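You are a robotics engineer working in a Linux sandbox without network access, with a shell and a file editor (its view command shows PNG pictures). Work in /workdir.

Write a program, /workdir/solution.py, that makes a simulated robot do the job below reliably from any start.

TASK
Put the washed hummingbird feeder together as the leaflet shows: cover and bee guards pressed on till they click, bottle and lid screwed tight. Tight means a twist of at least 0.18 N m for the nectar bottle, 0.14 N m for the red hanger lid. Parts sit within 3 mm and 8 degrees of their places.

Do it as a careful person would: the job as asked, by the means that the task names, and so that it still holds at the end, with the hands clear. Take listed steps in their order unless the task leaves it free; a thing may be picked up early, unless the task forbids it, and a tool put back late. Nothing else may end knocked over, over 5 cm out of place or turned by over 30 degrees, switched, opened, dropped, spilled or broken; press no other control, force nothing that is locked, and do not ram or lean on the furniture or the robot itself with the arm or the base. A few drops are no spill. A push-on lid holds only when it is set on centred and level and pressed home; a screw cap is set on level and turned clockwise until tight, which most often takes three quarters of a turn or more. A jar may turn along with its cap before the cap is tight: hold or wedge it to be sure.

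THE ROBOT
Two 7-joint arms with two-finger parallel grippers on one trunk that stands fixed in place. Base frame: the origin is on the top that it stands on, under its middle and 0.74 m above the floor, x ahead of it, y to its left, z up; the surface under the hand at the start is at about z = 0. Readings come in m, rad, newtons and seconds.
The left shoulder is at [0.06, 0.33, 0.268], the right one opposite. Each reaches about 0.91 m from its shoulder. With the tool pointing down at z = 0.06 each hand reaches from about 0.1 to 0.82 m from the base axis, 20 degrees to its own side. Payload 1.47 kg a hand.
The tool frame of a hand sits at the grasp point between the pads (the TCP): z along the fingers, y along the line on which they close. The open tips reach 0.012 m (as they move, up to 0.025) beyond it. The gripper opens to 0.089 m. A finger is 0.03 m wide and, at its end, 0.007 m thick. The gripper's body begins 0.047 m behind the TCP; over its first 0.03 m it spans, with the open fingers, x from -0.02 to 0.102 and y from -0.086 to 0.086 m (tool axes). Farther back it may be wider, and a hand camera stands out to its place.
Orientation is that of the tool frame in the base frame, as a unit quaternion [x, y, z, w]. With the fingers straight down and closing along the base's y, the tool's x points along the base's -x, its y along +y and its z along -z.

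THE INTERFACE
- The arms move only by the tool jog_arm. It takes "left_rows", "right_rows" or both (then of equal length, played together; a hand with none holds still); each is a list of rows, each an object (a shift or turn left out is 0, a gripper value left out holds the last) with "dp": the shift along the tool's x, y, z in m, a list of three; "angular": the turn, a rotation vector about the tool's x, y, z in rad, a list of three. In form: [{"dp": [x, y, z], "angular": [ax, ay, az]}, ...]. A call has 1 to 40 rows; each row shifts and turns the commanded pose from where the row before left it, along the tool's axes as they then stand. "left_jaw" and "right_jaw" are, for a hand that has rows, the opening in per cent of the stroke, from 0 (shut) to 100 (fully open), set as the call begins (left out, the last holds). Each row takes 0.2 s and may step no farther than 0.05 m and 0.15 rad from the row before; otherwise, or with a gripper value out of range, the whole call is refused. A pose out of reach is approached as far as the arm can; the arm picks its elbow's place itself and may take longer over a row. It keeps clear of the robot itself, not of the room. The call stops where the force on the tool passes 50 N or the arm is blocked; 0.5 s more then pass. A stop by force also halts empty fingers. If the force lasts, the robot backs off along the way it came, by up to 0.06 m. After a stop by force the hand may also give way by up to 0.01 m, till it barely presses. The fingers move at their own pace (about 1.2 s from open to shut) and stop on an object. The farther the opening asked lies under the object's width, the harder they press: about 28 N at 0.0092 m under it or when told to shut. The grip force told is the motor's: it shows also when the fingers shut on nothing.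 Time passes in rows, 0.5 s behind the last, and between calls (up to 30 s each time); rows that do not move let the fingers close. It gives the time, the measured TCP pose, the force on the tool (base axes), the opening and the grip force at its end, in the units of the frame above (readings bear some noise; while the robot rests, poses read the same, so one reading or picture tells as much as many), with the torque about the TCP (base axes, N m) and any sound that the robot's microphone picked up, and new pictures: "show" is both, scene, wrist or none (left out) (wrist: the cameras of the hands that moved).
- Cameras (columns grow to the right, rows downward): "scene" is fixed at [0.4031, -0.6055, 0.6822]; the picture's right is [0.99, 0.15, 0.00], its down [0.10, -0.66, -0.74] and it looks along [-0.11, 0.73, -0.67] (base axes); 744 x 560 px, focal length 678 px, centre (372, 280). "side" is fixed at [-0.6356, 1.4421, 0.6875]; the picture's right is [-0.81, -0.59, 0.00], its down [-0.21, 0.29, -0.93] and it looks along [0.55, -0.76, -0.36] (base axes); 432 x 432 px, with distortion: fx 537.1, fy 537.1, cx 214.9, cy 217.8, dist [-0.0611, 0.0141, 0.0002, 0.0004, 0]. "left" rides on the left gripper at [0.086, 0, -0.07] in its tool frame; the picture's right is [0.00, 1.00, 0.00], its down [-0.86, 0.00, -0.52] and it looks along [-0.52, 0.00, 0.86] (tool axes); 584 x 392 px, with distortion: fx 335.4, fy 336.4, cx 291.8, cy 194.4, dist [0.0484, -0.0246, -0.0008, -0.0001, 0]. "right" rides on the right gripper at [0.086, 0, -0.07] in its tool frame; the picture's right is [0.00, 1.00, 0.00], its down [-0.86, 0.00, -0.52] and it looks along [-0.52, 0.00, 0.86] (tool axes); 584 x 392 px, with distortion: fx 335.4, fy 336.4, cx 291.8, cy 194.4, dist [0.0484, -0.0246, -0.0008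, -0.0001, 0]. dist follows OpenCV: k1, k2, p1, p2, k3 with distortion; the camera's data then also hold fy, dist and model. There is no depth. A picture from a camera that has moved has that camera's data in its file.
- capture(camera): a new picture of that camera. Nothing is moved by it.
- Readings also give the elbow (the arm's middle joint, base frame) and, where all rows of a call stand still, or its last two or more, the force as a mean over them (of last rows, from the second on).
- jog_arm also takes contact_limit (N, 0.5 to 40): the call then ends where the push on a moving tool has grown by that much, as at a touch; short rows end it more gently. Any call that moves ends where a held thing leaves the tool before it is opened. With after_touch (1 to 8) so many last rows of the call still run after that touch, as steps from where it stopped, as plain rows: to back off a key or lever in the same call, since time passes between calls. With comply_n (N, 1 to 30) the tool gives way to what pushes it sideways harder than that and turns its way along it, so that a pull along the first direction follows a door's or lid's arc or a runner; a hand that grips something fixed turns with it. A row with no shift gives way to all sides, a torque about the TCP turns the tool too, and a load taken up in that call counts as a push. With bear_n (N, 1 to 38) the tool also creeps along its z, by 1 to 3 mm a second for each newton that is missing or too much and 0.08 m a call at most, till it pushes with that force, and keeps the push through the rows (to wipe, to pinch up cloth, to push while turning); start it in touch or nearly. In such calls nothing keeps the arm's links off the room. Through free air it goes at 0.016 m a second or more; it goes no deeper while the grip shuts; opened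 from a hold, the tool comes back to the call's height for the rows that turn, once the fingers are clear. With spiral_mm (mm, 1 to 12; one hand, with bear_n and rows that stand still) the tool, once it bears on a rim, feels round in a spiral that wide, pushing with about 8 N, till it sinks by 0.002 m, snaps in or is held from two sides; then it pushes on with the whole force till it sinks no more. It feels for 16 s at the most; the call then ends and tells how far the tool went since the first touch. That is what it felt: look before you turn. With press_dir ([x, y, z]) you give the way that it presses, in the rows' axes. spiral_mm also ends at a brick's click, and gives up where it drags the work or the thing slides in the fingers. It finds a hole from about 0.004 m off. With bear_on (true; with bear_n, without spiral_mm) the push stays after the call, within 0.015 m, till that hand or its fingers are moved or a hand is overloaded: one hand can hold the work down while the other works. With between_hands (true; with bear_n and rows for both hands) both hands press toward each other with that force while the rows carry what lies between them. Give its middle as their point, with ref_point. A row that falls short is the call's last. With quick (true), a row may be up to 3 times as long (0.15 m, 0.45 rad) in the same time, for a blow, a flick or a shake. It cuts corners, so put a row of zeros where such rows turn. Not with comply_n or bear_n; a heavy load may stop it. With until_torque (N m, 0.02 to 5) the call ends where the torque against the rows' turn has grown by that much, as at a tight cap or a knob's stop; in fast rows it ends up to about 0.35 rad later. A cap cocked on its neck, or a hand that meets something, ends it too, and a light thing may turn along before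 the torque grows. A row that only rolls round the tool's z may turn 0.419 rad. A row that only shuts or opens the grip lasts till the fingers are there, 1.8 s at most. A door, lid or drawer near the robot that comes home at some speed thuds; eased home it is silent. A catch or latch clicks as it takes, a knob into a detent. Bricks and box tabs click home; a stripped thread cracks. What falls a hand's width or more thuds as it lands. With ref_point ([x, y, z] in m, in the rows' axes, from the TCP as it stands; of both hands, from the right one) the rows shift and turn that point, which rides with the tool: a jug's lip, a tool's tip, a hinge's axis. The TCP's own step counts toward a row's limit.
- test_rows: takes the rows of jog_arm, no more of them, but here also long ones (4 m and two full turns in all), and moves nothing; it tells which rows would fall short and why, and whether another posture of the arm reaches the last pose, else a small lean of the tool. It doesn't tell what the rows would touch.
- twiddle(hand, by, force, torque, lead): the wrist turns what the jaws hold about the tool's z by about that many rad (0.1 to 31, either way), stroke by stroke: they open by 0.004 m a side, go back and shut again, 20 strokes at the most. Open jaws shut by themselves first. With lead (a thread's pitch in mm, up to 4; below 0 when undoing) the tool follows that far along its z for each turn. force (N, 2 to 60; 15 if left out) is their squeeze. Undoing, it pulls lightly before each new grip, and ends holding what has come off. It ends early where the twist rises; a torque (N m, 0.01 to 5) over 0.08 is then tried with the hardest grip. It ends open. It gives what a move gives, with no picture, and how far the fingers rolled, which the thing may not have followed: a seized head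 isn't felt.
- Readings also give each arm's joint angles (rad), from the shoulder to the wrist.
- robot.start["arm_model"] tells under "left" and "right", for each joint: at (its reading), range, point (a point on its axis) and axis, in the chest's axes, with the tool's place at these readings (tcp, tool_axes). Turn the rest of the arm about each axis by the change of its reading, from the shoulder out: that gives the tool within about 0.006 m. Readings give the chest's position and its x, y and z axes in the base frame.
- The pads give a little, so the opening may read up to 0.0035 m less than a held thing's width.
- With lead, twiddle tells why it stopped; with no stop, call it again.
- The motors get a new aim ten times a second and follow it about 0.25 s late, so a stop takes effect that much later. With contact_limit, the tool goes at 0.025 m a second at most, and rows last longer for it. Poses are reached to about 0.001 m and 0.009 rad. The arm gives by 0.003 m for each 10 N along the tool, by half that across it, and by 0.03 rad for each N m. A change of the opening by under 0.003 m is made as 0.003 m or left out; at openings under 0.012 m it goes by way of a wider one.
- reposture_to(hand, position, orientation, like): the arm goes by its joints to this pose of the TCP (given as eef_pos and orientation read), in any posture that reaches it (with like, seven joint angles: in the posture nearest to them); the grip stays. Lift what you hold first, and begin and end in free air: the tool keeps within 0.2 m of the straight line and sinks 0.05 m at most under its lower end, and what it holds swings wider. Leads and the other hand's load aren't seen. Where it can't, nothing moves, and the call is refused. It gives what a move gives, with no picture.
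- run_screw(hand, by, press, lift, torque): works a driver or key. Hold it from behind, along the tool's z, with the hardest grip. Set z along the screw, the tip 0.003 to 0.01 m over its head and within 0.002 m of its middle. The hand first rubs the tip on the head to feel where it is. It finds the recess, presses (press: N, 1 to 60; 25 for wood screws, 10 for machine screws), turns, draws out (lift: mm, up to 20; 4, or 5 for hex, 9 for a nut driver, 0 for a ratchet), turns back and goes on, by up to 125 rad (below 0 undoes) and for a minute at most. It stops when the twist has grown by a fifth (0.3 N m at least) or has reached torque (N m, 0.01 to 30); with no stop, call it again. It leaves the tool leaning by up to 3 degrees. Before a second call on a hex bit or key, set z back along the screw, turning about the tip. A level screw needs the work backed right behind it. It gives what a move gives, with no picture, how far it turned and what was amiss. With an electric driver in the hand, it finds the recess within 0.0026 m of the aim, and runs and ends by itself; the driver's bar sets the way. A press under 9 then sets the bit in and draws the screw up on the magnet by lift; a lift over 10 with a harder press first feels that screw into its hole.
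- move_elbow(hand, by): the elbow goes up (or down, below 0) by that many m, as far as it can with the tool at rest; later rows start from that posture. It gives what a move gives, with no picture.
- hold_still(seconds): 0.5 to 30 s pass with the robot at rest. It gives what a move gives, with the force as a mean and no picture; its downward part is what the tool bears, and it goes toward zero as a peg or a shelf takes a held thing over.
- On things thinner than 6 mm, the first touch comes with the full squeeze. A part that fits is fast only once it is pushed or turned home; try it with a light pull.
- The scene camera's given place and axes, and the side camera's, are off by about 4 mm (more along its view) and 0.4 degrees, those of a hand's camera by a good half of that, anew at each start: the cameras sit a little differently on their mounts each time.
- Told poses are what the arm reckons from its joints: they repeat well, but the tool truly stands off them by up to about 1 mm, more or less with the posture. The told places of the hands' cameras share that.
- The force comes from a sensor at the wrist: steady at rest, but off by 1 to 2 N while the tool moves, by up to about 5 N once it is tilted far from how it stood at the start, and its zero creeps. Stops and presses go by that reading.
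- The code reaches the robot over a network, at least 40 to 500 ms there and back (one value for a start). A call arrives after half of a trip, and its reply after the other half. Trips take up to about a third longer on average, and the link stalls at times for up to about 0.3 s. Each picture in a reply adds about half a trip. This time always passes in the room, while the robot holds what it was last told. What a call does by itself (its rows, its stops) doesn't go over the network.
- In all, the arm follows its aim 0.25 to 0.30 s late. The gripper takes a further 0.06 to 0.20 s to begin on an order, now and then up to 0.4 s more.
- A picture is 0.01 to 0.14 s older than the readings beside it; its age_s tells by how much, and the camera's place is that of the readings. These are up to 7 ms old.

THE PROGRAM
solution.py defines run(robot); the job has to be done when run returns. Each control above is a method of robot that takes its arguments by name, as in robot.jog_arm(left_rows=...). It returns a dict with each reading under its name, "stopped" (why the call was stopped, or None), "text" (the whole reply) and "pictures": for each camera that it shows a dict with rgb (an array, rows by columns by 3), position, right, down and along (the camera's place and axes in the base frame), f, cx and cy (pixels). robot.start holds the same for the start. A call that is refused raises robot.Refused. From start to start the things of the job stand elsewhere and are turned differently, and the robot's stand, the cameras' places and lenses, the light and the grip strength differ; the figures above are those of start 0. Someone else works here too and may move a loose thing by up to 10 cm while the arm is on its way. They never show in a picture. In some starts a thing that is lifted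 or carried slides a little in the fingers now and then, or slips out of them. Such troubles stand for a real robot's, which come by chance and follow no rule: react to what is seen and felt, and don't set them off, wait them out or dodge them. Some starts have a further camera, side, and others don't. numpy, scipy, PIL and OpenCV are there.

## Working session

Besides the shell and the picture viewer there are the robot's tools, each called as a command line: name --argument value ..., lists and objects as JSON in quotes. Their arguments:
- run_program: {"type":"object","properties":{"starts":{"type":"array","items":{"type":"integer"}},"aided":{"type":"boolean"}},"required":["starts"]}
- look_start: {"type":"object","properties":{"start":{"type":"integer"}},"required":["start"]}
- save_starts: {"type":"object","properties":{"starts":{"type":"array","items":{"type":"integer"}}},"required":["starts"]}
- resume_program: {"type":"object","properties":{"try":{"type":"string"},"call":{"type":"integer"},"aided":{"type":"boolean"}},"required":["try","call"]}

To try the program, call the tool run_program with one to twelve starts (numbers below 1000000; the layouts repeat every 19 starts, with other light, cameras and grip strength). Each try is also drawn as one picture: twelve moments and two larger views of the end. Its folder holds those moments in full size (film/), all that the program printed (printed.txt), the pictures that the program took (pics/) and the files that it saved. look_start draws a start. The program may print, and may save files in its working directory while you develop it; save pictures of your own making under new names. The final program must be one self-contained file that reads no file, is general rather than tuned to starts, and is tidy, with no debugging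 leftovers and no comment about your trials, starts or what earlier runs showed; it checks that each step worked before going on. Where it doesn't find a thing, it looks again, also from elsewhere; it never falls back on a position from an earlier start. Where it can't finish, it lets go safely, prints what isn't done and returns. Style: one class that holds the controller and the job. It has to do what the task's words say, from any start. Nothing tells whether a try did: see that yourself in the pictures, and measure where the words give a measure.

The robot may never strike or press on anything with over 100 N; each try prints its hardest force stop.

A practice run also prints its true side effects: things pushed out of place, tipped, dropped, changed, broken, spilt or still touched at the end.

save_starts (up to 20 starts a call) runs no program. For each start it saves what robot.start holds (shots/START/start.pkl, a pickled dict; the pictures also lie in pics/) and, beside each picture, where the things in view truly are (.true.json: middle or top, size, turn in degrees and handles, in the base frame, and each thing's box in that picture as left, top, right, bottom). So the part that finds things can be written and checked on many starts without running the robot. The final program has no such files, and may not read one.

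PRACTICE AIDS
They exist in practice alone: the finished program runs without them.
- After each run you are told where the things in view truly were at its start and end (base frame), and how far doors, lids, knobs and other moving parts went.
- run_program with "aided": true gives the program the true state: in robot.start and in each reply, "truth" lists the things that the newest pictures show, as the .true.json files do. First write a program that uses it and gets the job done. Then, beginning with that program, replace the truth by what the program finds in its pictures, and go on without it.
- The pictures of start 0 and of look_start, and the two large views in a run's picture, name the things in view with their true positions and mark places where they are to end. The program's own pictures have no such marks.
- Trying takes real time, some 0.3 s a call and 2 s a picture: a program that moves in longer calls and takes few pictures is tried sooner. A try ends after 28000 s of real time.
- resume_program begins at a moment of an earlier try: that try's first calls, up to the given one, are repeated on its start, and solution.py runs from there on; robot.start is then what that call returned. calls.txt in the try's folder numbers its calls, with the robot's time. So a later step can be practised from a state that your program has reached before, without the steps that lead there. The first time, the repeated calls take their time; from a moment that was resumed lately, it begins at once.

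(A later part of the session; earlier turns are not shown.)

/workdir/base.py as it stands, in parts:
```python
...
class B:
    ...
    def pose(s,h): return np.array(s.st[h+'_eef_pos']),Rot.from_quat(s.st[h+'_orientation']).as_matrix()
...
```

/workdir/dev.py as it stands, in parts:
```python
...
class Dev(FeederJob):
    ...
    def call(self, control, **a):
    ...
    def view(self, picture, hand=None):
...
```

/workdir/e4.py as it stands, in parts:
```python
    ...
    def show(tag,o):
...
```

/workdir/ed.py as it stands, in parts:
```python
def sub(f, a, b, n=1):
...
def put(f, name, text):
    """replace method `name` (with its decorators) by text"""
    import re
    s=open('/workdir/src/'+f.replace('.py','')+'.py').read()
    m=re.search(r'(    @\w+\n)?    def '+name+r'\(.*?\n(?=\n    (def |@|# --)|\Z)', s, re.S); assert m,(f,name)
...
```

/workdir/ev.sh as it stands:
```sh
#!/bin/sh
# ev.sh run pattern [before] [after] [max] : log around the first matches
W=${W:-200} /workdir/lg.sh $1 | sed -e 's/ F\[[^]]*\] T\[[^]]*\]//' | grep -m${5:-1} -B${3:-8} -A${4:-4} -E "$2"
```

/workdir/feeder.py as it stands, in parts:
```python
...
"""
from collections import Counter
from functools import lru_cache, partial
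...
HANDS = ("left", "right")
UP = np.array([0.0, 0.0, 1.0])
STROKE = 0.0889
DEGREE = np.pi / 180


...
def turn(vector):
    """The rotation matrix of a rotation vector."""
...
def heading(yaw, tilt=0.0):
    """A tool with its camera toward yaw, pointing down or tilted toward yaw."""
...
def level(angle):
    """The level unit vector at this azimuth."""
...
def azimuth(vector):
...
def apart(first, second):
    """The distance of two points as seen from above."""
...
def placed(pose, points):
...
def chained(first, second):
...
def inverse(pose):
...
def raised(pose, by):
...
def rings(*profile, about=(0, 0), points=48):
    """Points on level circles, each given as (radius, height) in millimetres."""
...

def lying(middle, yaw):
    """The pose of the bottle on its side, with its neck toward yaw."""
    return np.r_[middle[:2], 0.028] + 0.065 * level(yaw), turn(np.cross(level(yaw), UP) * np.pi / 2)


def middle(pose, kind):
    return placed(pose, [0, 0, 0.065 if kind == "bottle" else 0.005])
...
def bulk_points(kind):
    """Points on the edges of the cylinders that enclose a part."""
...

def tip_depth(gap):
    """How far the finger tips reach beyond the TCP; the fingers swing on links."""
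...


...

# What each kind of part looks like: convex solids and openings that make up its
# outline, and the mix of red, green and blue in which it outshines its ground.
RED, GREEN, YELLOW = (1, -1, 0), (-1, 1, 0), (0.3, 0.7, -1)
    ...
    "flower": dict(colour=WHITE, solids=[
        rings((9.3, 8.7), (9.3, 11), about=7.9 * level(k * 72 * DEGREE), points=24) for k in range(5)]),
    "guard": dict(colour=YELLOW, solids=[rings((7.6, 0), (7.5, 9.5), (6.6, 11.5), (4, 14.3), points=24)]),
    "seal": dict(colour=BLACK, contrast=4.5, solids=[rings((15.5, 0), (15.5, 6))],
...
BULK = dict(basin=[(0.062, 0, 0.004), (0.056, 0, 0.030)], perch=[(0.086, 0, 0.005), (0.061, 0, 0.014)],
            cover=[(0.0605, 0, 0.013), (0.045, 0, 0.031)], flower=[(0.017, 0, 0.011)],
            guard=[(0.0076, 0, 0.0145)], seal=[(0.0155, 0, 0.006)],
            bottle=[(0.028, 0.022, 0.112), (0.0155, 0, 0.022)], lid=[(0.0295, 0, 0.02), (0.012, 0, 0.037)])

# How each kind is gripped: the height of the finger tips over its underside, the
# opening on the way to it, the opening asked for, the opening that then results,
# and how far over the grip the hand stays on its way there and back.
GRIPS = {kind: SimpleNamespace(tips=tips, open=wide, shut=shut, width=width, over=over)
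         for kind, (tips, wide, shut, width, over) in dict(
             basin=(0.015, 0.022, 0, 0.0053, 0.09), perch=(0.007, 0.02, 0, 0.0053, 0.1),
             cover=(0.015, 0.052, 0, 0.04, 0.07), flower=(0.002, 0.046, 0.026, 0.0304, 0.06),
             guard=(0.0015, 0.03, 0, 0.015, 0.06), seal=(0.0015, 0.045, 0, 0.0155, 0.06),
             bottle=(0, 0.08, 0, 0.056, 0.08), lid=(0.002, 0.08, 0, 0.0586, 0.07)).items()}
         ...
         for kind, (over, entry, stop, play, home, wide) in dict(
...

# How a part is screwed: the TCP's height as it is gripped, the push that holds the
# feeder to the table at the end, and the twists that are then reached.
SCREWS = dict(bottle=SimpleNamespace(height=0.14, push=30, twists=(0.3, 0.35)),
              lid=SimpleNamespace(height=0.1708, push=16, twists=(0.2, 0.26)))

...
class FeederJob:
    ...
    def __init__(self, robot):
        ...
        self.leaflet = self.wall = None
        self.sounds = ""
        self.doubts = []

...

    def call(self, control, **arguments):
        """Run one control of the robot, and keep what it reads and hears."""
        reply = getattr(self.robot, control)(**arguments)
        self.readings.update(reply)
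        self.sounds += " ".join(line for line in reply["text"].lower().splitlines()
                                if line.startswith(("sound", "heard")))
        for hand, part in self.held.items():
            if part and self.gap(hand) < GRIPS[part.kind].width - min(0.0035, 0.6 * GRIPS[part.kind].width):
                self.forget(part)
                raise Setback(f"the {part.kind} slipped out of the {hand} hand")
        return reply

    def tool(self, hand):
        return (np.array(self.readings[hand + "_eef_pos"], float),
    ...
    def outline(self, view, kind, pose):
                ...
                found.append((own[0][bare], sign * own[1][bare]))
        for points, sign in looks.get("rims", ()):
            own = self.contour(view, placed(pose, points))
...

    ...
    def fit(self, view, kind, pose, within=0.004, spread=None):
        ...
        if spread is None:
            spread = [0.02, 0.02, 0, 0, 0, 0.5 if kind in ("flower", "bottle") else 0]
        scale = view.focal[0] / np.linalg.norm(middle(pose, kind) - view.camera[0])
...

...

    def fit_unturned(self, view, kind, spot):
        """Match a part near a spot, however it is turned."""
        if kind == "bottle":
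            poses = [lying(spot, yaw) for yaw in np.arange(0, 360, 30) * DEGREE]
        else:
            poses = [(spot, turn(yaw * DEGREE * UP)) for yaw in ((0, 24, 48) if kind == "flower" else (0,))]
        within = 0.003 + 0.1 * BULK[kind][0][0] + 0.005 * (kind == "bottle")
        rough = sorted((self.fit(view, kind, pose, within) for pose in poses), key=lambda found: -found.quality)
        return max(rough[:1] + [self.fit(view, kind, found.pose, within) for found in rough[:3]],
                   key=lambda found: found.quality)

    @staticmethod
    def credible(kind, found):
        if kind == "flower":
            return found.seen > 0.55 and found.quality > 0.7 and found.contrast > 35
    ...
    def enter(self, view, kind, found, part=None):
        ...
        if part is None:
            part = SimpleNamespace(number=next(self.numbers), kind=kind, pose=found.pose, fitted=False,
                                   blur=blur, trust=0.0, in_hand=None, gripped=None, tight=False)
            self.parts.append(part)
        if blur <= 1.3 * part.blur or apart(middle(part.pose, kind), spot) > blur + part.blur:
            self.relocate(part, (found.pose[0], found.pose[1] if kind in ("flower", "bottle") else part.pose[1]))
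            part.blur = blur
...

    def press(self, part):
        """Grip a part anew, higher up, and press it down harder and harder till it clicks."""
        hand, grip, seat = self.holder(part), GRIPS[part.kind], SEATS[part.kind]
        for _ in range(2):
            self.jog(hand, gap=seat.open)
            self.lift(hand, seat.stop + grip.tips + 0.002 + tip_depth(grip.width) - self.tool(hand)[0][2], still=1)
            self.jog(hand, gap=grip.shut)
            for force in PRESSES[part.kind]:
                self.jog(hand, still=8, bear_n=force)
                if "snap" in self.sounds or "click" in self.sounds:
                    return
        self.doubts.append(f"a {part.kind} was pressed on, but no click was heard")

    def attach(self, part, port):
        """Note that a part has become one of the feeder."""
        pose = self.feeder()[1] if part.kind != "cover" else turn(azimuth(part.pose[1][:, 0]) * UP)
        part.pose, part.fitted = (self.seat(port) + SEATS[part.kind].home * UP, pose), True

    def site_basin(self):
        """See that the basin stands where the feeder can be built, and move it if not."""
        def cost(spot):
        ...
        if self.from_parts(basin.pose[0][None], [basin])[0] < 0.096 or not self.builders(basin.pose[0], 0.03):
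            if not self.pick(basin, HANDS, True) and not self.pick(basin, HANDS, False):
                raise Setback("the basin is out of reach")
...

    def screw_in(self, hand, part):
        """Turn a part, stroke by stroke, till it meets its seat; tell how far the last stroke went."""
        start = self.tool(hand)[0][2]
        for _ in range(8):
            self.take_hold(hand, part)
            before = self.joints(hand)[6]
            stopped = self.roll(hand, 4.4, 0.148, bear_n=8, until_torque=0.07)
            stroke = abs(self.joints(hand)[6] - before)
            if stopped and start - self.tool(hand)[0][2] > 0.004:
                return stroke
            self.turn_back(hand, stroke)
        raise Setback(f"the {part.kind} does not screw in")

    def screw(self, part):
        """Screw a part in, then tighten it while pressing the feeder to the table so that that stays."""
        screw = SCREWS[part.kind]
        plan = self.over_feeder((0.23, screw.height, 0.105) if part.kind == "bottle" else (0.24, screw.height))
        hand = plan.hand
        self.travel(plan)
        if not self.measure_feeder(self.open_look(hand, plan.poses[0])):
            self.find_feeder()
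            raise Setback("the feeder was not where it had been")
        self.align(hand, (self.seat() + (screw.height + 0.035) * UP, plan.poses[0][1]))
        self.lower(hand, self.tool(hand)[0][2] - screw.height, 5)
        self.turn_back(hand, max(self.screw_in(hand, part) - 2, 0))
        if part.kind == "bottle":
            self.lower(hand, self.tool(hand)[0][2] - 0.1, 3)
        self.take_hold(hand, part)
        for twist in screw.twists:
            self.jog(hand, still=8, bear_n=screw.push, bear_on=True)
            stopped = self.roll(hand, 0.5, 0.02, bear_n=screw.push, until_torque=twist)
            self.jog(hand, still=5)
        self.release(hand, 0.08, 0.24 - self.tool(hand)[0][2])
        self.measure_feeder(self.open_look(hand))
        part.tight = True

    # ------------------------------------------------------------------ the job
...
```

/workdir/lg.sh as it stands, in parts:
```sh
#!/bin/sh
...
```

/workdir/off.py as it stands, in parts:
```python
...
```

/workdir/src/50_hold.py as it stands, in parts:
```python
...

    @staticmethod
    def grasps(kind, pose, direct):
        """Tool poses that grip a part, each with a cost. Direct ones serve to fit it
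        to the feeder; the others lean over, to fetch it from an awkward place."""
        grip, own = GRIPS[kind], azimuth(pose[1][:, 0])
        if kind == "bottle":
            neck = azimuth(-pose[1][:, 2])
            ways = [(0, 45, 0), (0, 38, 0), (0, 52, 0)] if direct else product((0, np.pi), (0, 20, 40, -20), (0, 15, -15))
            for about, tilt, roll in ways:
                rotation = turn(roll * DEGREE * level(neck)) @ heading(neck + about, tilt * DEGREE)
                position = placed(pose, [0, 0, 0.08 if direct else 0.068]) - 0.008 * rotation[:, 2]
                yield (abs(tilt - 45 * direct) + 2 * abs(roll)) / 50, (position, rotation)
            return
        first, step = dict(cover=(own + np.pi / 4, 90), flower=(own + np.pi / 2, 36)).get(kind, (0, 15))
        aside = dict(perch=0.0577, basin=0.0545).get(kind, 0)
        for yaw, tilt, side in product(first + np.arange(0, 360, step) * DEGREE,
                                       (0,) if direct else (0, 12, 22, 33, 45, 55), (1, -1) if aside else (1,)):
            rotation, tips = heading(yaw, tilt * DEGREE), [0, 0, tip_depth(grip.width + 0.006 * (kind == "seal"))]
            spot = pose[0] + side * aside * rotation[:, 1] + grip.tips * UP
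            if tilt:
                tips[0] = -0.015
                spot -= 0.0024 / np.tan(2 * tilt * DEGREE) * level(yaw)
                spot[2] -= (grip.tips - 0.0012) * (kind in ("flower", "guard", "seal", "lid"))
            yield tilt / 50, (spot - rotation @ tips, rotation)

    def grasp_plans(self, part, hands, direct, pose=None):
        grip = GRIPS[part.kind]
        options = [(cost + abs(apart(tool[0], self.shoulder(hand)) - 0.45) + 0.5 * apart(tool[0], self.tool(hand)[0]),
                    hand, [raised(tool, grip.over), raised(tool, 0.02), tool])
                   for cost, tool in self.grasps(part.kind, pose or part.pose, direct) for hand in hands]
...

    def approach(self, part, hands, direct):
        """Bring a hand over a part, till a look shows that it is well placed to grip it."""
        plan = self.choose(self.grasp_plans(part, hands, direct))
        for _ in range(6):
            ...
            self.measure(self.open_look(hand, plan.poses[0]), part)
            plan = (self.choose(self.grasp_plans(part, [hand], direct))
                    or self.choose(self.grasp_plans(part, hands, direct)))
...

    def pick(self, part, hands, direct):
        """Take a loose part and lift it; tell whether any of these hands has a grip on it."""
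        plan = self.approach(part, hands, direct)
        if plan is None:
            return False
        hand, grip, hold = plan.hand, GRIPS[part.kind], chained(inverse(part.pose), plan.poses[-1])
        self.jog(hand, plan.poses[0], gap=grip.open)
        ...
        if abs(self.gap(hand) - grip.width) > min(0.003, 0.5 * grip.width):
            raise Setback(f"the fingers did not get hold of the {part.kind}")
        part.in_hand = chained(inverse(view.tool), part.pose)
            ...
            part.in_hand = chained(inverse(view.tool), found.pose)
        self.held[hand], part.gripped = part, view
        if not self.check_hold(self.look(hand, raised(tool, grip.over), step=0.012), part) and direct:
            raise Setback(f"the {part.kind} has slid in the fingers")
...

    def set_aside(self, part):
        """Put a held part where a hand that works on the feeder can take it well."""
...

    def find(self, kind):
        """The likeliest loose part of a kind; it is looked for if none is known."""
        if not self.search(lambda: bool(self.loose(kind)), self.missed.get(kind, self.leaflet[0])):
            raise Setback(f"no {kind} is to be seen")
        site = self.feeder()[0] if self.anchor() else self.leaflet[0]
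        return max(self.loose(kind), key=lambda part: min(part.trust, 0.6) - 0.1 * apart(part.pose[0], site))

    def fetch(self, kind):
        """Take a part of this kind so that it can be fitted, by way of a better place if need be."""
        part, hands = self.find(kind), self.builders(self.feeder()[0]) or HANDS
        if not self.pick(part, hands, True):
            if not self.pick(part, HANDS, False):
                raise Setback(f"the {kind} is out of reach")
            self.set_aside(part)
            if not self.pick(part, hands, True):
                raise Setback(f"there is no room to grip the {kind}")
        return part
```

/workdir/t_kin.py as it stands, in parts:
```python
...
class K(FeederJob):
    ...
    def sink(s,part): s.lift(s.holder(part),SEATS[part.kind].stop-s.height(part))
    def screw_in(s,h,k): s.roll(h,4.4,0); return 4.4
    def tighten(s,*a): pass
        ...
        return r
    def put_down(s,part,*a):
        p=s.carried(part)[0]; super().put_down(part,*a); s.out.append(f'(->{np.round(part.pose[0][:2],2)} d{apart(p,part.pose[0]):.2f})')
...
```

```bash
cd /workdir && for r in 022_start16 022_start5; do W=400 ./lg.sh $r | awk '/attach bottle/{f=1} f' | grep -vE "repo|feeder cover|measure|inhand|hold " | sed -E 's/ F\[[^]]*\]//; s/ z\[[^]]*\]//; s/ T\[[^,]*, [^,]*, ([^]]*)\]/ T\1/; s/stopped in row/row/; s/\((left|right) hand\)//; s/the torque against the turn (grew|has grown)/tq/' | cut -c1-150 | awk '/until_torque/{print; next} /bear_on|contact_limit|##|attach/{print}' | head -24; echo; done
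```

```text
 attach bottle [392.6 340.6 40. ] r[ 0. 0. 37.] true-own [-0.6 -0.6 6. ] yaw 15.0 tilt 0
330 t671 {contact_limit: 5} l [391.1 340.9 140.7] yaw-232 T-0.02 gap88.7/0.0 
332 t683 {bear_n: 8, until_torque: 0.07} l [392.3 339.8 139.8] yaw-124 T0.01 gap55.9/27.1 
337 t702 {bear_n: 8, until_torque: 0.07} l [395. 339.7 139.2] yaw-139 T0.01 gap54.7/27.6 
342 t718 {bear_n: 8, until_torque: 0.07} l [396.8 338.7 138. ] yaw-154 T0.0 gap55.9/27.4 
347 t734 {bear_n: 8, until_torque: 0.07} l [397.3 338.4 137.2] yaw-168 T0.01 gap55.3/27.1 
## Setback in screwing the bottle tight: the bottle does not screw in
379 t786 {contact_limit: 5} l [400.2 340.1 139. ] yaw-232 T-0.01 gap88.7/0.1 
## Setback in screwing the bottle tight: the bottle does not screw in
425 t850 {contact_limit: 5} l [406.4 337.4 141.4] yaw-232 T-0.01 gap88.7/0.2 
## Setback in screwing the bottle tight: the bottle does not screw in
## Not done: screwing the bottle tight, placing lid 1 of 1, screwing the lid tight

 attach bottle [354.8 59. 40. ] r[ 0. 0. -28.1] true-own [ 0.2 -1. 6. ] yaw -9.0 tilt 0
307 t637 {contact_limit: 5} l [354.8 59.1 141.4] yaw84 T0.0 gap88.3/0.0 
309 t645 {bear_n: 8, until_torque: 0.07} l [354.7 58.4 139.8] yaw-168 T0.02 gap56.0/27.6 
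314 t662 {bear_n: 8, until_torque: 0.07} l [356.4 57.4 138.9] yaw-170 T0.03 gap55.7/26.7 
319 t678 {bear_n: 8, until_torque: 0.07} l [357.2 56.1 137.7] yaw-171 T0.03 gap55.3/27.6 
324 t695 {bear_n: 8, until_torque: 0.07} l [359. 55.4 136.7] yaw-172 T0.03 gap55.3/27.1 
333 t714 {contact_limit: 3} l [359.9 54.9 105.6] yaw-1 T0.0 gap74.9/0.1 ["row 18  touch]
335 t718 {bear_n: 30, bear_on: True} l [362.5 52.7 105.5] yaw-1 T0.0 gap57.6/27.4 
338 t725 {bear_n: 30, bear_on: True} l [365.9 50.2 105.4] yaw-6 T0.03 gap57.6/26.8 
351 t751 {contact_limit: 6} l [ 443.8 -229.1 24.1] yaw-15 T-0.01 gap80.0/0.0 
359 t766 {contact_limit: 2.5} l [366.9 49.4 171.5] yaw-15 T0.0 gap58.7/27.7 ["row 8  touch]
360 t767 {contact_limit: 5} l [366.9 49.4 171.5] yaw-15 T0.0 gap58.7/27.2 ["row 2  touch]
 attach lid [366.8 49.7 141. ] r[ 0. 0. -32.8] true-own [-0.8 -0.7 6. ] yaw -32.0 tilt 0
368 t785 {contact_limit: 5} l [365.9 51.4 169.9] yaw84 T-0.01 gap88.7/0.0 
370 t797 {bear_n: 8, until_torque: 0.07} l [366.4 50. 168.4] yaw-168 T0.02 gap58.7/27.1 
375 t812 {bear_n: 8, until_torque: 0.07} l [367.4 49.8 168.1] yaw-169 T0.02 gap58.3/27.0 
380 t827 {bear_n: 8, until_torque: 0.07} l [369. 49.3 167.3] yaw-170 T0.02 gap58.0/27.4 
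385 t844 {bear_n: 8, until_torque: 0.07} l [369.4 48.9 165.9] yaw-171 T0.02 gap58.0/26.9 
395 t862 {bear_n: 16, bear_on: True} l [371.5 47.5 165.7] yaw25 T-0.02 gap58.3/27.0 
398 t872 {bear_n: 16, bear_on: True} l [373.7 45.8 164.1] yaw12 T0.0 gap58.0/25.8 
## The feeder is put together.
```

```bash
cd /workdir && for r in runs/022_start*; do echo "$r: $(grep -E "until_torque': 0\.[23]" $r/log.txt | sed -E "s/.*until_torque': ([0-9.]+).* T\[[^,]*, [^,]*, ([^]]*)\] gap[^ ]* ?(.*)/\1:T\2 \3/; s/stopped in row/row/; s/\((left|right) hand\)//; s/: the torque[^0-9]*/ tq /" | cut -c1-60 | tr '\n' '|')"; done; grep -h -A1 -E "until_torque': 0\.35" runs/022_start5/log.txt | cut -c1-420; ls runs/022_start5 | grep -v '^v'; cat runs/022_start5/printed.txt | head
```

```text
runs/022_start10: 
runs/022_start11: 0.3:T-0.02 ['row 7  tq |0.35:T-0.02 ['row 3  tq |0.2:T-0.05 ['row 15  tq |0.26:T0.01 ['row 9  tq |
runs/022_start12: 0.3:T-0.01 ['row 4  tq |0.35:T0.0 ['row 3  tq |0.2:T-0.02 ['row 11  tq |0.26:T-0.01 ['row 12  tq |
runs/022_start13: 0.3:T0.01 ['row 5  tq |0.35:T0.0 ['row 4  tq |0.2:T-0.05 ['row 8  tq |0.26:T-0.05 ['row 14  tq |
runs/022_start15: 0.3:T0.0 ['row 5  tq |0.35:T0.0 ['row 3  tq |0.2:T0.0 ['row 13  tq |0.26:T0.0 ['row 17  tq |
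runs/022_start16: 
runs/022_start18: 
runs/022_start5: 0.3:T0.0 ['row 6  tq |0.35:T0.0 ['row 5  tq |0.2:T0.0 ['row 14  tq |0.26:T-0.03 ['row 15  tq |
runs/022_start6: 0.3:T0.04 ['row 6  tq |0.35:T-0.01 ['row 5  tq |0.2:T0.0 ['row 15  tq |0.26:T0.03 ['row 18  tq |
runs/022_start9: 0.3:T0.0 ['row 7  tq |0.35:T0.01 ['row 3  tq |0.2:T0.02 ['row 9  tq |0.26:T0.0 ['row 14  tq |
339 t728 jog_ {'bear_n': 30, 'until_torque': 0.35} l [366.3  50.2 105.6] yaw-9 z[ 0.6 -0. ] F[-1.8, 0.7, 3.0] T[0.15, 0.11, 0.0] gap57.2/26.9 ['stopped in row 5 (left hand): the torque grew by the amount asked; the commanded pose is now the measured one']
340 t729 jog_  l [366.5  49.7 105.7] yaw-9 z[ 0.6 -0. ] F[-1.0, 0.6, 1.0] T[0.03, -0.09, -0.02] gap57.2/27.3 
calls.txt
film
film.png
log.txt
pics
printed.txt
solution.py
The feeder is put together.
```

```bash
cd /workdir && grep -E "survey" runs/022_start18/log.txt | cut -c1-130; cat t_det.py | head -40; cat kin.sh; python3 mont.py a 3 0.8 runs/022_start18/v002.png runs/022_start18/v00[3-7].png
```

```text
   survey trust0.76 blur6 cover [ 235.2 -160.5    0. ] r[0. 0. 0.] true-own [-0.2 -1.5  0. ] yaw -1.0 tilt 0
   survey trust0.95 blur6 lid [ 469.2 -345.5    0. ] r[0. 0. 0.] true-own [-1.2 -0.5  0. ] yaw -109.0 tilt 0
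   survey trust0.76 blur8 basin [287.1 287.9   0. ] r[0. 0. 0.] true-own [-0.1 -2.9  0. ] yaw -115.0 tilt 0
   survey trust0.93 blur5 bottle [ 506. -195.   28.] r[  8.  -89.7   8. ] true-own [-0.9 -1.1 -0. ] yaw 10.0 tilt 90
   survey trust0.95 blur7 flower [511.8 -72.7   0. ] r[ 0.   0.  32.1] true-own [ 0.2 -0.3  0. ] yaw -86.0 tilt 0
   survey trust0.94 blur7 flower [337.7 -11.5   0. ] r[0.  0.  1.9] true-own [-0.7 -1.5  0. ] yaw 19.0 tilt 0
   survey trust0.94 blur7 flower [252.   44.1   0. ] r[0.  0.  0.7] true-own [-0.  -2.1  0. ] yaw 19.0 tilt 0
   survey trust0.95 blur6 flower [541.7  88.6   0. ] r[  0.    0.  -20.6] true-own [-0.7 -0.6  0. ] yaw 141.0 tilt 0
   survey trust0.95 blur7 guard [465.  -80.5   0. ] r[0. 0. 0.] true-own [-0.  -1.5  0. ] yaw 9.0 tilt 0
   survey trust0.79 blur7 seal [ 335.4 -136.     0. ] r[0. 0. 0.] true-own [ 0.6 -1.   0. ] yaw 178.0 tilt 0
   survey trust0.90 blur6 perch [509.3 362.7   0. ] r[0. 0. 0.] true-own [-0.3 -1.7 -1. ] yaw -124.0 tilt 0
   survey trust0.94 blur4 guard [454.7 205.6   0. ] r[0. 0. 0.] true-own [0.3 0.4 0. ] yaw 49.0 tilt 0
   survey trust0.75 blur7 guard [ 206.8 -115.3    0. ] r[0. 0. 0.] true-own [-122.8 -129.7    0. ] yaw -125.0 tilt 0
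   survey trust0.79 blur6 guard [  84.1 -244.3    0. ] r[0. 0. 0.] true-own [-0.1 -0.7  0. ] yaw -125.0 tilt 0
exec(open('/workdir/off.py').read())
from collections import defaultdict
TP=defaultdict(list);FP=defaultdict(list);FN=defaultdict(list); tt=0; nv=0
for n in STARTS:
    j=job(n); P=j.readings['pictures']; T=[t for t in j.truth if t['name']=='leaflet'][0]; j.note_leaflet((np.r_[T["centre"][:2],0],turn(T["yaw"]*DEGREE*UP)))
    for c in ('scene','left','right'):
        t0=time.time(); v=j.screen(j.view(P[c],c if c in HANDS else None)); got=[]; nv+=1
        for k,spot,st in j.blobs(v):
            m=j.fit_unturned(v,k,spot); mid=middle(m.pose,k); t=j.true(k,mid)[0]; e=apart(t['centre'],mid)
            row=(round(float(st),1),round(float(m.quality),2),round(float(m.seen),2),round(float(m.contrast)),n,c[:2],*mm(mid[:2]).astype(int).tolist())
            if m.seen<.55: got.append(t); continue
            if e<(.045 if k=='bottle' else .025 if c!='side' else .05): TP[k].append(row); got.append(t)
            else: FP[k].append(row)
        tt+=time.time()-t0
        for k in COUNT:
            for t in j.true(k):
                if t not in got and j.shows(v,j.project(v,np.array([t['centre']]))).all(): FN[k].append(f'{n}{c[:2]}')
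print(tt/nv)
for k in COUNT:
    print('==',k,len(TP[k]),'FP',len(FP[k]),'FN',FN[k])
    print('  low q',sorted(TP[k],key=lambda r:r[1])[:7]); print('  low st',sorted(TP[k])[:4]); print('  FP',sorted(FP[k],key=lambda r:-r[1])[:8])
cd /workdir; ./build.sh xb.py; (timeout 550 python3 t_kin.py 0 1 2 3 4 5 6 7 8 > /tmp/a.txt 2>&1 & timeout 550 python3 t_kin.py 9 10 11 12 13 14 15 16 17 18 > /tmp/b.txt 2>&1; wait); cat /tmp/a.txt /tmp/b.txt | sed 's/<The feeder is put together.>/OK/; s/<Not done.*/FAIL/'
```

View /workdir/pics/a.png

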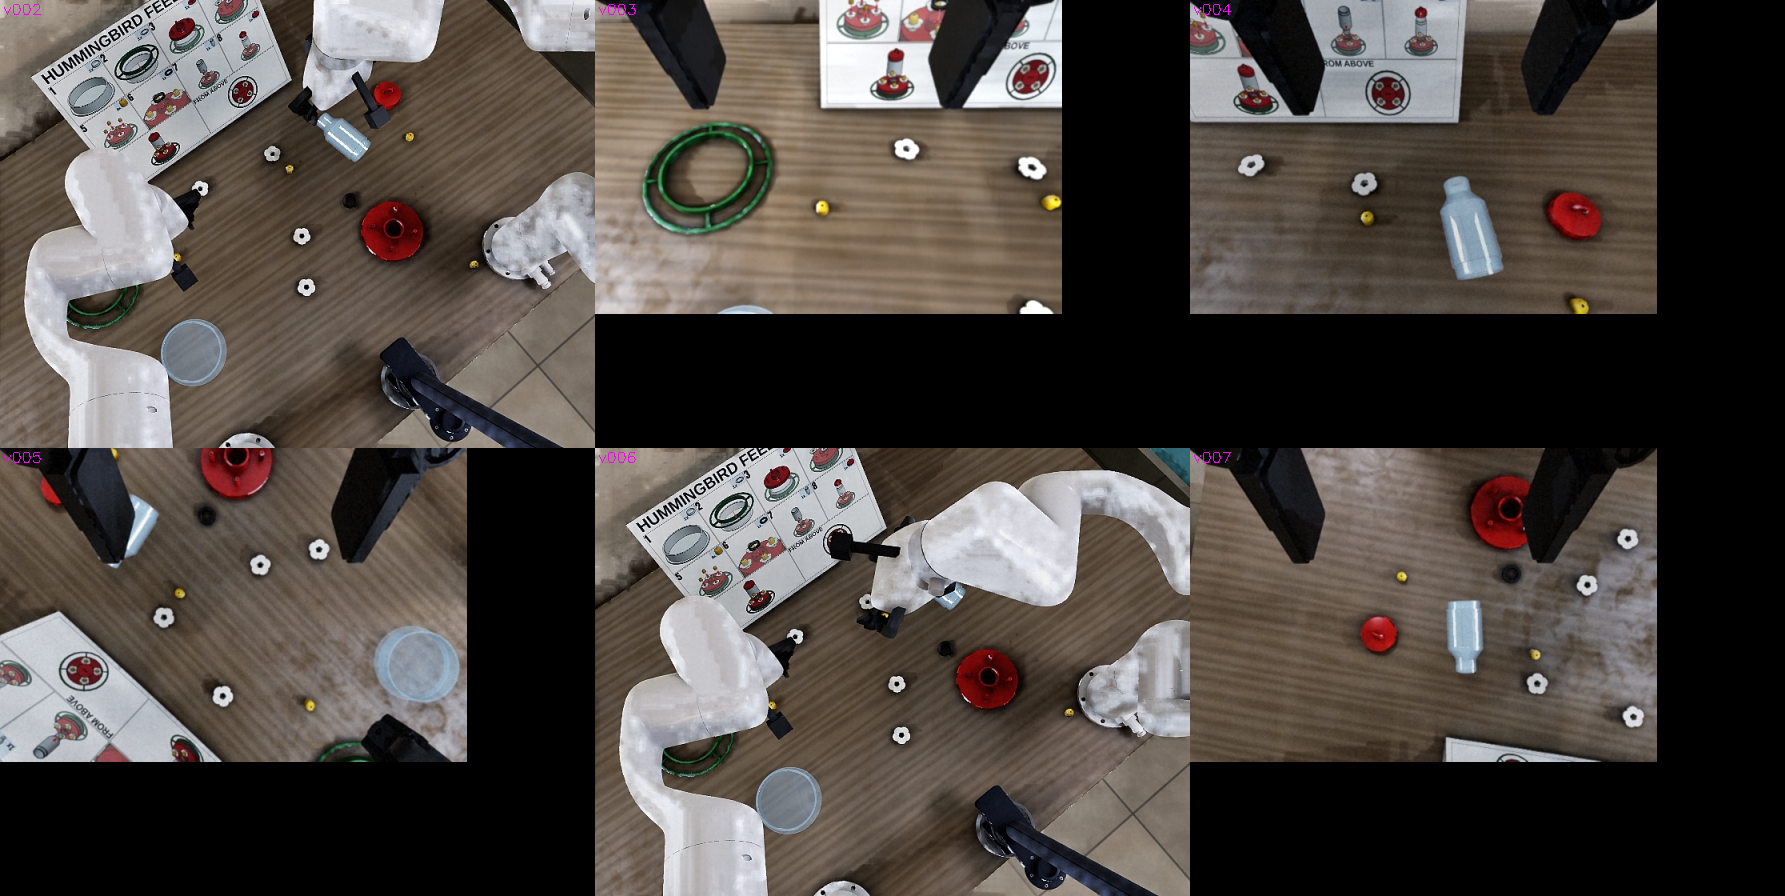

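```bash
cd /workdir && rm -rf src_022 && cp -r src src_022 && cat > /tmp/p1.py <<'E'
from ed import *
# ---- head
sub('00_head','''def lying(middle, yaw):
    """The pose of the bottle on its side, with its neck toward yaw."""
    return np.r_[middle[:2], 0.028] + 0.065 * level(yaw), turn(np.cross(level(yaw), UP) * np.pi / 2)


''','')
sub('00_head','''def tip_depth(gap):''','''def tipped(yaw, tilt):
    """The rotation of a part that has tipped over, so that its underside faces toward yaw."""
    return turn(yaw * UP) @ turn([0, -tilt, 0])


def resting(kind, spot, rotation):
    """The pose of a part that touches the table, turned so, with its middle over a spot."""
    position = spot - middle((0, rotation), kind)
    return np.r_[position[:2], -(bulk_points(kind) @ rotation[2]).min()], rotation


def settled(kind, pose):
    """The pose in which a part comes to rest when it is let go like this on the table."""
    axis = pose[1][:, 2]
    tilt = np.arccos(np.clip(axis[2], -1, 1))
    rest = min(RESTS.get(kind, (0,)), key=lambda rest: abs(rest * DEGREE - tilt)) * DEGREE
    return resting(kind, middle(pose, kind), turn((rest - tilt) * np.cross(UP, level(azimuth(axis)))) @ pose[1])


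def is_toppled(kind, pose):
    return kind in RIGHTING and pose[1][2, 2] < 0.9


def grip_for(kind, pose):
    return GRIPS["hub" if kind == "flower" and pose[1][2, 2] < -0.9 else kind]


def tip_depth(gap):''')
sub('00_head','''# What each kind of part looks like: convex solids and openings that make up its
# outline, and the mix of red, green and blue in which it outshines its ground.''','''# What each kind of part looks like: the mix of red, green and blue in which it outshines
# its ground, and what makes up its outline: convex solids, holes right through it, rims
# with the side on which the part lies, and bores with the side from which they show.''')
sub('00_head','''for k in range(5)]),''','''for k in range(5)],
        bores=[(rings((4.3, 0)), -1)]),''')
sub('00_head','''(4, 14.3), points=24)]),''','''(4, 14.3), points=24)],
                  bores=[(rings((4.3, 0.8)), -1)]),''')
sub('00_head','flower=[(0.017, 0, 0.011)],','flower=[(0.017, 0.0085, 0.011), (0.008, 0, 0.011)],')
sub('00_head','''# How each kind is gripped:''','''# The tilts at which parts can rest on the table, the usual one first, and the turn
# that brings a toppled one to the next better of them; both in degrees.
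RESTS = dict(flower=(0, 180), guard=(0, 180, 90), bottle=(90,))
RIGHTING = dict(flower=95, guard=75)

# How each kind is gripped:''')
sub('00_head','''and how far over the grip the hand stays on its way there and back.''','''and how far over the grip the hand stays on its way there and back. A flower that
# lies on its face is gripped by its hub.''')
sub('00_head','''             guard=(0.0015, 0.03, 0, 0.015, 0.06),''','''             hub=(0.0037, 0.046, 0, 0.016, 0.06),
             guard=(0.0015, 0.03, 0, 0.015, 0.06),''')
sub('00_head','''# How a part is screwed: the TCP's height as it is gripped, the push that holds the
# feeder to the table at the end, and the twists that are then reached.
SCREWS = dict(bottle=SimpleNamespace(height=0.14, push=30, twists=(0.3, 0.35)),
              lid=SimpleNamespace(height=0.1708, push=16, twists=(0.2, 0.26)))''','''# How a part is screwed. The TCP's heights: for the strokes, where the palm meets the
# part once that is home, and for the tightening. Then the push that holds the feeder
# to the table meanwhile, and the twists that are reached.
SCREWS = dict(bottle=SimpleNamespace(stroke=0.14, palm=0.1055, firm=0.1055, push=30, twists=(0.3, 0.35)),
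              lid=SimpleNamespace(stroke=0.1708, palm=0.1315, firm=0.165, push=16, twists=(0.2, 0.26)))''')
# ---- arm
sub('10_arm','''        self.sounds = ""\n''','''        self.clicked = False\n''')
put('10_arm','call','''    def call(self, control, **arguments):
        """Run one control of the robot, keep what it reads and hears, and watch what the hands hold."""
        reply = getattr(self.robot, control)(**arguments)
        self.readings.update(reply)
        for sounds in re.findall(r"^heard:.*", reply["text"], re.MULTILINE):
            for sound in re.findall("snap|click|pop", sounds):
                self.clicked = sound != "pop"
        for hand, part in self.held.items():
            if part and self.gap(hand) < part.grip.width - min(0.0035, 0.6 * part.grip.width):
                self.forget(part)
                raise Setback(f"the {part.kind} slipped out of the {hand} hand")
        return reply
''')
sub('00_head','from collections import Counter','import re\nfrom collections import Counter')
# ---- see
sub('30_see','''        for points, sign in looks.get("rims", ()):''','''        facing = (view.camera[0] - pose[0]) @ pose[1][:, 2] / np.linalg.norm(view.camera[0] - pose[0])
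        bores = [(points, -1) for points, side in looks.get("bores", ()) if side * facing > 0.4]
        for points, sign in [*looks.get("rims", ()), *bores]:''')
sub('30_see','0.5 if kind in ("flower", "bottle") else 0]','0.5 if kind in RESTS else 0]')
# ---- find
put('40_find','fit_unturned','''    def fit_unturned(self, view, kind, spot):
        """Match a part near a spot, however it is turned; one that was lost may also have toppled."""
        def best(rotations):
            rough = sorted((self.fit(view, kind, resting(kind, spot, rotation), within) for rotation in rotations),
                           key=lambda found: -found.quality)
            return max(rough[:1] + [self.fit(view, kind, found.pose, within) for found in rough[:3]],
                       key=lambda found: found.quality)

        within, matches = 0.003 + 0.1 * BULK[kind][0][0] + 0.005 * (kind == "bottle"), []
        for tilt in RESTS.get(kind, (0,))[:None if kind in self.missed else 1]:
            yaws = range(0, 360, 30) if tilt % 180 else (0, 24, 48) if kind == "flower" else (0,)
            matches.append(best(tipped(yaw * DEGREE, tilt * DEGREE) for yaw in yaws))
        return max(matches, key=lambda found: found.quality + 0.03 * (found is matches[0]))
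''')
sub('40_find','found.pose[1] if kind in ("flower", "bottle") else part.pose[1]','found.pose[1] if kind in RESTS else part.pose[1]')
sub('40_find','in_hand=None, gripped=None, tight=False','grip=None, in_hand=None, gripped=None, tight=False')
sub('40_find','number=next(self.numbers), kind=kind,','serial=next(self.numbers), kind=kind,')
E
python3 /tmp/p1.py && grep -n "lying\|\.number" src/*.py dev.py t_kin.py xb.py off.py | cut -c1-150; grep -h "heard" runs/022_start*/calls.txt | head -3; grep -h -o "\['heard[^]]*\]" runs/02*/log.txt | sort | uniq -c
```

```text
src/10_arm.py:17:        self.numbers = count()
src/40_find.py:172:            part = SimpleNamespace(serial=next(self.numbers), kind=kind, pose=found.pose, fitted=False,
src/50_hold.py:175:                pose = lying(spot, yaw) if part.kind == "bottle" else (spot, turn(yaw * UP))
src/50_hold.py:193:        part.pose = lying(spot, azimuth(-part.pose[1][:, 2])) if part.kind == "bottle" else (
t_kin.py:37:            for t in d.true(k): s.parts.append(SimpleNamespace(number=next(s.numbers),kind=k,pose=bottle_yaw(s.n) if k=='bottle' else d.tr
      2 ['heard: pop']
     88 ['heard: snap']
```

```bash
cd /workdir && cat > /tmp/p2.py <<'E'
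from ed import *
sub('40_find','serial=next(self.numbers), kind=kind,','number=next(self.numbers), kind=kind,')
sub('40_find','grip=None, in_hand=None, gripped=None, tight=False','awkward=False, tight=False,\n                                   grip=None, in_hand=None, gripped=None')
put('50_hold','grasps','''    @staticmethod
    def grasps(kind, pose, purpose):
        """Tool poses that grip a part, each with a cost, in order to "fit" it to the feeder,
        to "right" it where it has toppled, or just to "move" it from an awkward place."""
        grip, own, foot = grip_for(kind, pose), azimuth(pose[1][:, 0]), azimuth(-pose[1][:, 2])
        if purpose == ("fit" if is_toppled(kind, pose) else "right"):
            return
        if kind == "bottle":
            fitting = purpose == "fit"
            ways = product((0,), (45, 38, 52), (0,)) if fitting else product((0, np.pi), (0, 20, 40, -20), (0, 15, -15))
            for about, tilt, roll in ways:
                rotation = turn(roll * DEGREE * level(foot)) @ heading(foot + about, tilt * DEGREE)
                position = placed(pose, [0, 0, 0.08 if fitting else 0.068]) - 0.008 * rotation[:, 2]
                yield (abs(tilt - 45 * fitting) + 2 * abs(roll)) / 50, (position, rotation)
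            return
        first, step = dict(cover=(own + np.pi / 4, 90), flower=(own + np.pi / 2, 36)).get(kind, (0, 15))
        if is_toppled(kind, pose):
            first, step = (0, 15) if pose[1][2, 2] < -0.9 else (foot, 360 if purpose == "right" else 180)
        tilts = dict(fit=(0,), right=(55,), move=(0, 12, 22, 33, 45, 55))[purpose]
        aside = dict(perch=0.0577, basin=0.0545).get(kind, 0)
        for yaw, tilt, side in product(first + np.arange(0, 360, step) * DEGREE, tilts, (1, -1) if aside else (1,)):
            rotation, tips = heading(yaw, tilt * DEGREE), [0, 0, tip_depth(grip.width + 0.006 * (kind == "seal"))]
            spot = middle(pose, kind) * [1, 1, 0] + side * aside * rotation[:, 1] + grip.tips * UP
            if tilt:
                tips[0] = -0.015
                spot -= 0.0024 / np.tan(2 * tilt * DEGREE) * level(yaw)
                spot[2] = 0.0012 if grip.tips < 0.003 else grip.tips
            yield tilt / 50, (spot - rotation @ tips, rotation)
''')
put('50_hold','grasp_plans','''    def grasp_plans(self, part, hands, purpose, pose=None):
        pose = pose or part.pose
        grip = grip_for(part.kind, pose)
        options = [(cost + abs(apart(tool[0], self.shoulder(hand)) - 0.45) + 0.5 * apart(tool[0], self.tool(hand)[0]),
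                    hand, [raised(tool, grip.over), raised(tool, 0.02), tool])
                   for cost, tool in self.grasps(part.kind, pose, purpose) for hand in hands]
        return self.plans(options, grip.open, [part])
''')
s=open('src/50_hold.py').read()
s=s.replace('def approach(self, part, hands, direct)','def approach(self, part, hands, purpose)').replace('hands, direct))','hands, purpose))').replace('[hand], direct)','[hand], purpose)')
s=s.replace('def pick(self, part, hands, direct)','def pick(self, part, hands, purpose)').replace('self.approach(part, hands, direct)','self.approach(part, hands, purpose)')
s=s.replace('plan.hand, GRIPS[part.kind], chained(inverse(part.pose)','plan.hand, grip_for(part.kind, part.pose), chained(inverse(part.pose)')
s=s.replace('self.held[hand], part.gripped = part, view','self.held[hand], part.grip, part.gripped = part, grip, view').replace('part) and direct:','part) and purpose == "fit":')
s=s.replace('''            raise Setback(f"the fingers did not get hold''','''            self.forget(part)
            raise Setback(f"the fingers did not get hold''')
open('src/50_hold.py','w').write(s)
put('50_hold','put_down','''    def over_spot(self, part, spot, rotation):
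        """The tool pose in which a held part, turned so, or else the hand, is about to touch the table at a spot."""
        tool = chained(resting(part.kind, spot, rotation), inverse(part.in_hand))
        balls = self.hand_balls(tool, part.grip.width)
        return raised(tool, max(0, *(balls[:, 3] + 0.009 * (balls[:, 3] > 0.015) - balls[:, 2])))

    def put_down(self, part, spots, suits, righting=False):
        """Set a held part down as it lay, or else turned over, on the first of these spots that suits."""
        hand, grip, rotation = self.holder(part), part.grip, part.pose[1]
        if righting:
            rotation = turn(-RIGHTING[part.kind] * DEGREE * part.gripped.tool[1][:, 1]) @ rotation
        for spot in spots:
            tools = [self.over_spot(part, spot, turn(yaw * UP) @ rotation) for yaw in np.arange(0, 360, 30) * DEGREE]
            plans = self.plans([(0, hand, [raised(tool, grip.over), tool]) for tool in tools], grip.open, margin=0.008)
            plan = self.choose(plan for plan in plans if suits(settled(part.kind, chained(plan.poses[-1], part.in_hand))))
            if plan:
                break
        else:
            raise Setback(f"there is no free spot for the {part.kind}")
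        self.travel(plan)
        self.check_hold(self.look(hand, plan.poses[0]), part)
        self.jog(hand, raised(plan.poses[-1], 0.02), step=0.015)
        self.lower(hand, 0.024, 3)
        self.release(hand, grip.open, grip.over)
        part.pose, part.blur = settled(part.kind, part.pose), 0.007
        if righting:
            self.forget(part)
''')
put('50_hold','set_aside','''    def set_aside(self, part, righting=False):
        """Put a held part where it can be taken well for what comes next."""
        def cost(spot):
            reach = min(max(abs(apart(spot, self.shoulder(hand)) - 0.46), 0.13) for hand in hands)
            return apart(spot, here) + 3 * reach + 2 * max(0.28 - spot[0], 0)

        def suits(pose):
            return self.choose(self.grasp_plans(part, hands, "right" if is_toppled(part.kind, pose) else "fit", pose))

        hands, here = self.builders(self.feeder()[0]) or HANDS, middle(self.carried(part), part.kind)
        radius = 0.06 if part.kind == "bottle" else 0.04 if righting else BULK[part.kind][0][0]
        spots = [spot for margin in (0.03, 0.012) for spot in sorted(self.free_spots(part, radius + margin), key=cost)[:40]]
        self.put_down(part, spots, suits, righting)
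''')
put('50_hold','find','''    def find(self, kind):
        """The likeliest loose part of a kind; it is looked for if none is known that can be taken."""
        self.search(lambda: any(not part.awkward for part in self.loose(kind)), self.missed.get(kind, self.leaflet[0]))
        if not self.loose(kind):
            raise Setback(f"no {kind} is to be seen")
        site = self.feeder()[0] if self.anchor() else self.leaflet[0]
        return max(self.loose(kind), key=lambda part: (
            min(part.trust, 0.6) - 0.1 * apart(part.pose[0], site) - part.awkward))
''')
put('50_hold','fetch','''    def fetch(self, kind):
        """Take a part of this kind so that it can be fitted; it may first have to be righted or moved."""
        for _ in range(6):
            part = self.find(kind)
            if self.pick(part, self.builders(self.feeder()[0]) or HANDS, "fit"):
                return part
            if self.pick(part, HANDS, "right"):
                self.set_aside(part, righting=True)
            elif self.pick(part, HANDS, "move"):
                self.set_aside(part)
            else:
                part.awkward = True
                raise Setback(f"the {kind} is out of reach")
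        raise Setback(f"there is no room to grip the {kind}")
''')
# ---- steps
sub('60_steps','not self.pick(basin, HANDS, True) and not self.pick(basin, HANDS, False)','not self.pick(basin, HANDS, "fit") and not self.pick(basin, HANDS, "move")')
put('60_steps','press','''    def press(self, part):
        """Grip a part anew, higher up, and press it down harder and harder, till it has clicked and stays so."""
        hand, grip, seat = self.holder(part), part.grip, SEATS[part.kind]
        height = seat.stop + grip.tips + 0.002 + tip_depth(grip.width)
        for _ in range(4):
            position, rotation = self.tool(hand)
            hold = np.r_[position[:2], height], heading(azimuth(rotation[:, 0]))
            self.jog(hand, gap=seat.open)
            if self.clicked:
                return
            self.lift(hand, 0.014)
            self.align(hand, raised(hold, 0.002))
            self.jog(hand, hold, still=1)
            self.jog(hand, gap=grip.shut)
            for force in PRESSES[part.kind]:
                if not self.clicked:
                    self.jog(hand, still=8, bear_n=force)
        if not self.clicked:
            self.doubts.append(f"a {part.kind} was pressed on, but no click was heard")
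''')
sub('60_steps','''        self.sounds = ""\n''','''        self.clicked = False\n''')
put('60_steps','screw_in','''    def screw_in(self, hand, part):
        """Turn a part, stroke by stroke, till it meets its seat; the palm then feels that it is all the way down."""
        screw = SCREWS[part.kind]
        for _ in range(12):
            self.take_hold(hand, part)
            before = self.joints(hand)[6]
            stopped = self.roll(hand, STROKE_TURN, 0.148, bear_n=8, until_torque=0.07)
            self.turn_back(hand, abs(self.joints(hand)[6] - before))
            if stopped:
                self.lower(hand, self.tool(hand)[0][2] - screw.palm + 0.005, 3)
                if self.tool(hand)[0][2] < screw.palm + 0.0025:
                    return
                self.lift(hand, screw.stroke - self.tool(hand)[0][2])
                self.roll(hand, STROKE_TURN, 0.4)
                self.take_hold(hand, part)
                self.roll(hand, -STROKE_TURN, 0.148, bear_n=5)
        raise Setback(f"the {part.kind} does not screw in")
''')
sub('00_head','DEGREE = np.pi / 180','DEGREE = np.pi / 180\nSTROKE_TURN = 4.4')
put('60_steps','screw','''    def screw(self, part):
        """Screw a part in, then tighten it while pressing the feeder to the table so that that stays."""
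        screw = SCREWS[part.kind]
        plan = self.over_feeder((0.24, screw.stroke, screw.palm))
        hand = plan.hand
        self.travel(plan)
        if not self.measure_feeder(self.open_look(hand, plan.poses[0])):
            self.find_feeder()
            raise Setback("the feeder was not where it had been")
        self.align(hand, (self.seat() + (screw.stroke + 0.035) * UP, plan.poses[0][1]))
        self.lower(hand, self.tool(hand)[0][2] - screw.stroke, 5)
        self.screw_in(hand, part)
        self.lift(hand, max(screw.firm - self.tool(hand)[0][2], 0))
        self.take_hold(hand, part)
        for twist in screw.twists:
            self.jog(hand, still=8, bear_n=screw.push, bear_on=True)
            part.tight = bool(self.roll(hand, 0.7, 0.02, bear_n=screw.push, until_torque=twist))
            self.jog(hand, still=5)
        self.release(hand, 0.08, 0.24 - self.tool(hand)[0][2])
        self.measure_feeder(self.open_look(hand))
        if not part.tight:
            raise Setback(f"the {part.kind} has not become tight")
''')
E
python3 /tmp/p2.py && ./build.sh xr.py && grep -n "direct\|sounds" src/*.py; cat t_kin.py; W=175 ./ev.sh 022_start18 "out of reach'|out of reach\"|short" 7 9 1
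```

```text
src/10_arm.py:29:        for sounds in re.findall(r"^heard:.*", reply["text"], re.MULTILINE):
src/10_arm.py:30:            for sound in re.findall("snap|click|pop", sounds):
exec(open('/workdir/off.py').read())
AX={}
def bottle_yaw(n):
    j=job(n); best=None
    for c in('left','right','scene'):
        v=j.view(j.readings['pictures'][c],c if c in HANDS else None); m=j.fit_unturned(v,'bottle',np.array(j.true('bottle')[0]['centre']))
        if best is None or m.quality*m.seen>best.quality*best.seen: best=m
    return best.pose
class K(FeederJob):
    def __init__(s,robot,n,shift=None):
        super().__init__(robot); s.n=n; s.out=[]; s.hops=0; s.worst=(1,''); s.where=''
    def setq(s,h,q):
        p,R=s.forward(h,q)[0]; s.readings[h+'_eef_pos']=p; s.readings[h+'_orientation']=Rotation.from_matrix(R).as_quat(); s.readings[h+'_joint angles']=q
    def note(s,h):
        b=s.robot_balls(h); o=s.between(b,s.robot_balls(HANDS[h=='left'])); w=(s.from_leaflet(b[:,:3])-b[:,3]).min(); st=s.between(b[3:],s.stand)
        for v,t in((o-.02,'other'),(w+(s.hops<1),'leaf'),(st,'stand')):
            if v<s.worst[0]: s.worst=(round(float(v),3),t,s.where)
    def swing(s,h,q):
        for a in s.sweep(h,s.joints(h),q): s.setq(h,a); s.note(h)
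        s.hops+=1
    def jog(s,h,pose=None,gap=None,**o):
        if gap is not None: s.readings[h+'_finger_gap']=max(gap,s.width if gap<.027 and s.width and not(gap in(.02,.022,.014,.024)) else 0)
        if pose is not None:
            q=s.solve(h,pose,near=s.joints(h))
            if q is None: s.out.append(f'JOGFAIL({s.where})'); return
            s.setq(h,q); s.note(h)
    width=0
    def roll(s,h,a,step,**o):
        q=s.joints(h); q[6]+=a*np.sign(s.forward(h,q)[2][6]@s.tool(h)[1][:,2])
        if abs(q[6])>3.0: s.out.append('J7!')
        s.swing(h,q); s.hops-=1
    def look(s,h,pose=None,**o): s.jog(h,pose); return SimpleNamespace(tool=s.tool(h))
    open_look=look
    def survey(s):
        d=job(s.n); T=[t for t in d.truth if t['name']=='leaflet'][0]; s.note_leaflet((np.r_[T['centre'][:2],0],turn(T['yaw']*DEGREE*UP))); s.parts=[]
        for k in COUNT:
            for t in d.true(k): s.parts.append(SimpleNamespace(number=next(s.numbers),kind=k,pose=bottle_yaw(s.n) if k=='bottle' else d.true_pose(t),fitted=False,blur=0,trust=1,in_hand=None,tight=False))
        s.tabletop+=[p.pose[0] for p in s.parts]+list(placed(s.leaflet, grid((-1, 1), (0,), (0,)) * LEAFLET))
        if len(s.parts)!=14: s.out.append(f'only{len(s.parts)}')
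        for spot in ((.3,.1,0),(.7,0,0),(.4,-.3,0),(.1,.2,0)):
            if s.from_leaflet(np.array([spot]))[0]>0 and s.peer(np.array(spot)) is None: s.out.append(f'nopeer{spot}')
    def search(s,done,near): return done()
    def measure(s,v,p): s.width=GRIPS[p.kind].width; s.where=p.kind
    def measure_feeder(s,v): return True
    def take_hold(s,*a): pass
    def check_hold(s,*a): return True
    def fit(s,v,k,pose,*a): return SimpleNamespace(pose=pose,quality=1,seen=1)
    def spokes(s,v,pose): return pose
    def press(s,*a): return True
    def sink(s,part): s.lift(s.holder(part),SEATS[part.kind].stop-s.height(part))
    def screw_in(s,h,k): s.roll(h,4.4,0); return 4.4
    def tighten(s,*a): pass
    def pick(s,part,hands,direct):
        r=super().pick(part,hands,direct)
        if r:
            h=s.holder(part); t=dg(np.arccos(-s.tool(h)[1][2,2]))
            s.out.append(f"{part.kind[:2]}{h[0].upper()}"+('' if direct else f'[stage t{t:.0f}]'))
        return r
    def put_down(s,part,*a):
        p=s.carried(part)[0]; super().put_down(part,*a); s.out.append(f'(->{np.round(part.pose[0][:2],2)} d{apart(p,part.pose[0]):.2f})')
    def report(s,t): s.out.append('<'+t+'>')
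for n in map(int,sys.argv[1:] or range(19)):
    t0=time.time(); k=K(Fake(n),n); k.run(); print(n,f'{time.time()-t0:.0f}s hops{k.hops}',k.worst,' '.join(k.out),flush=True)
```

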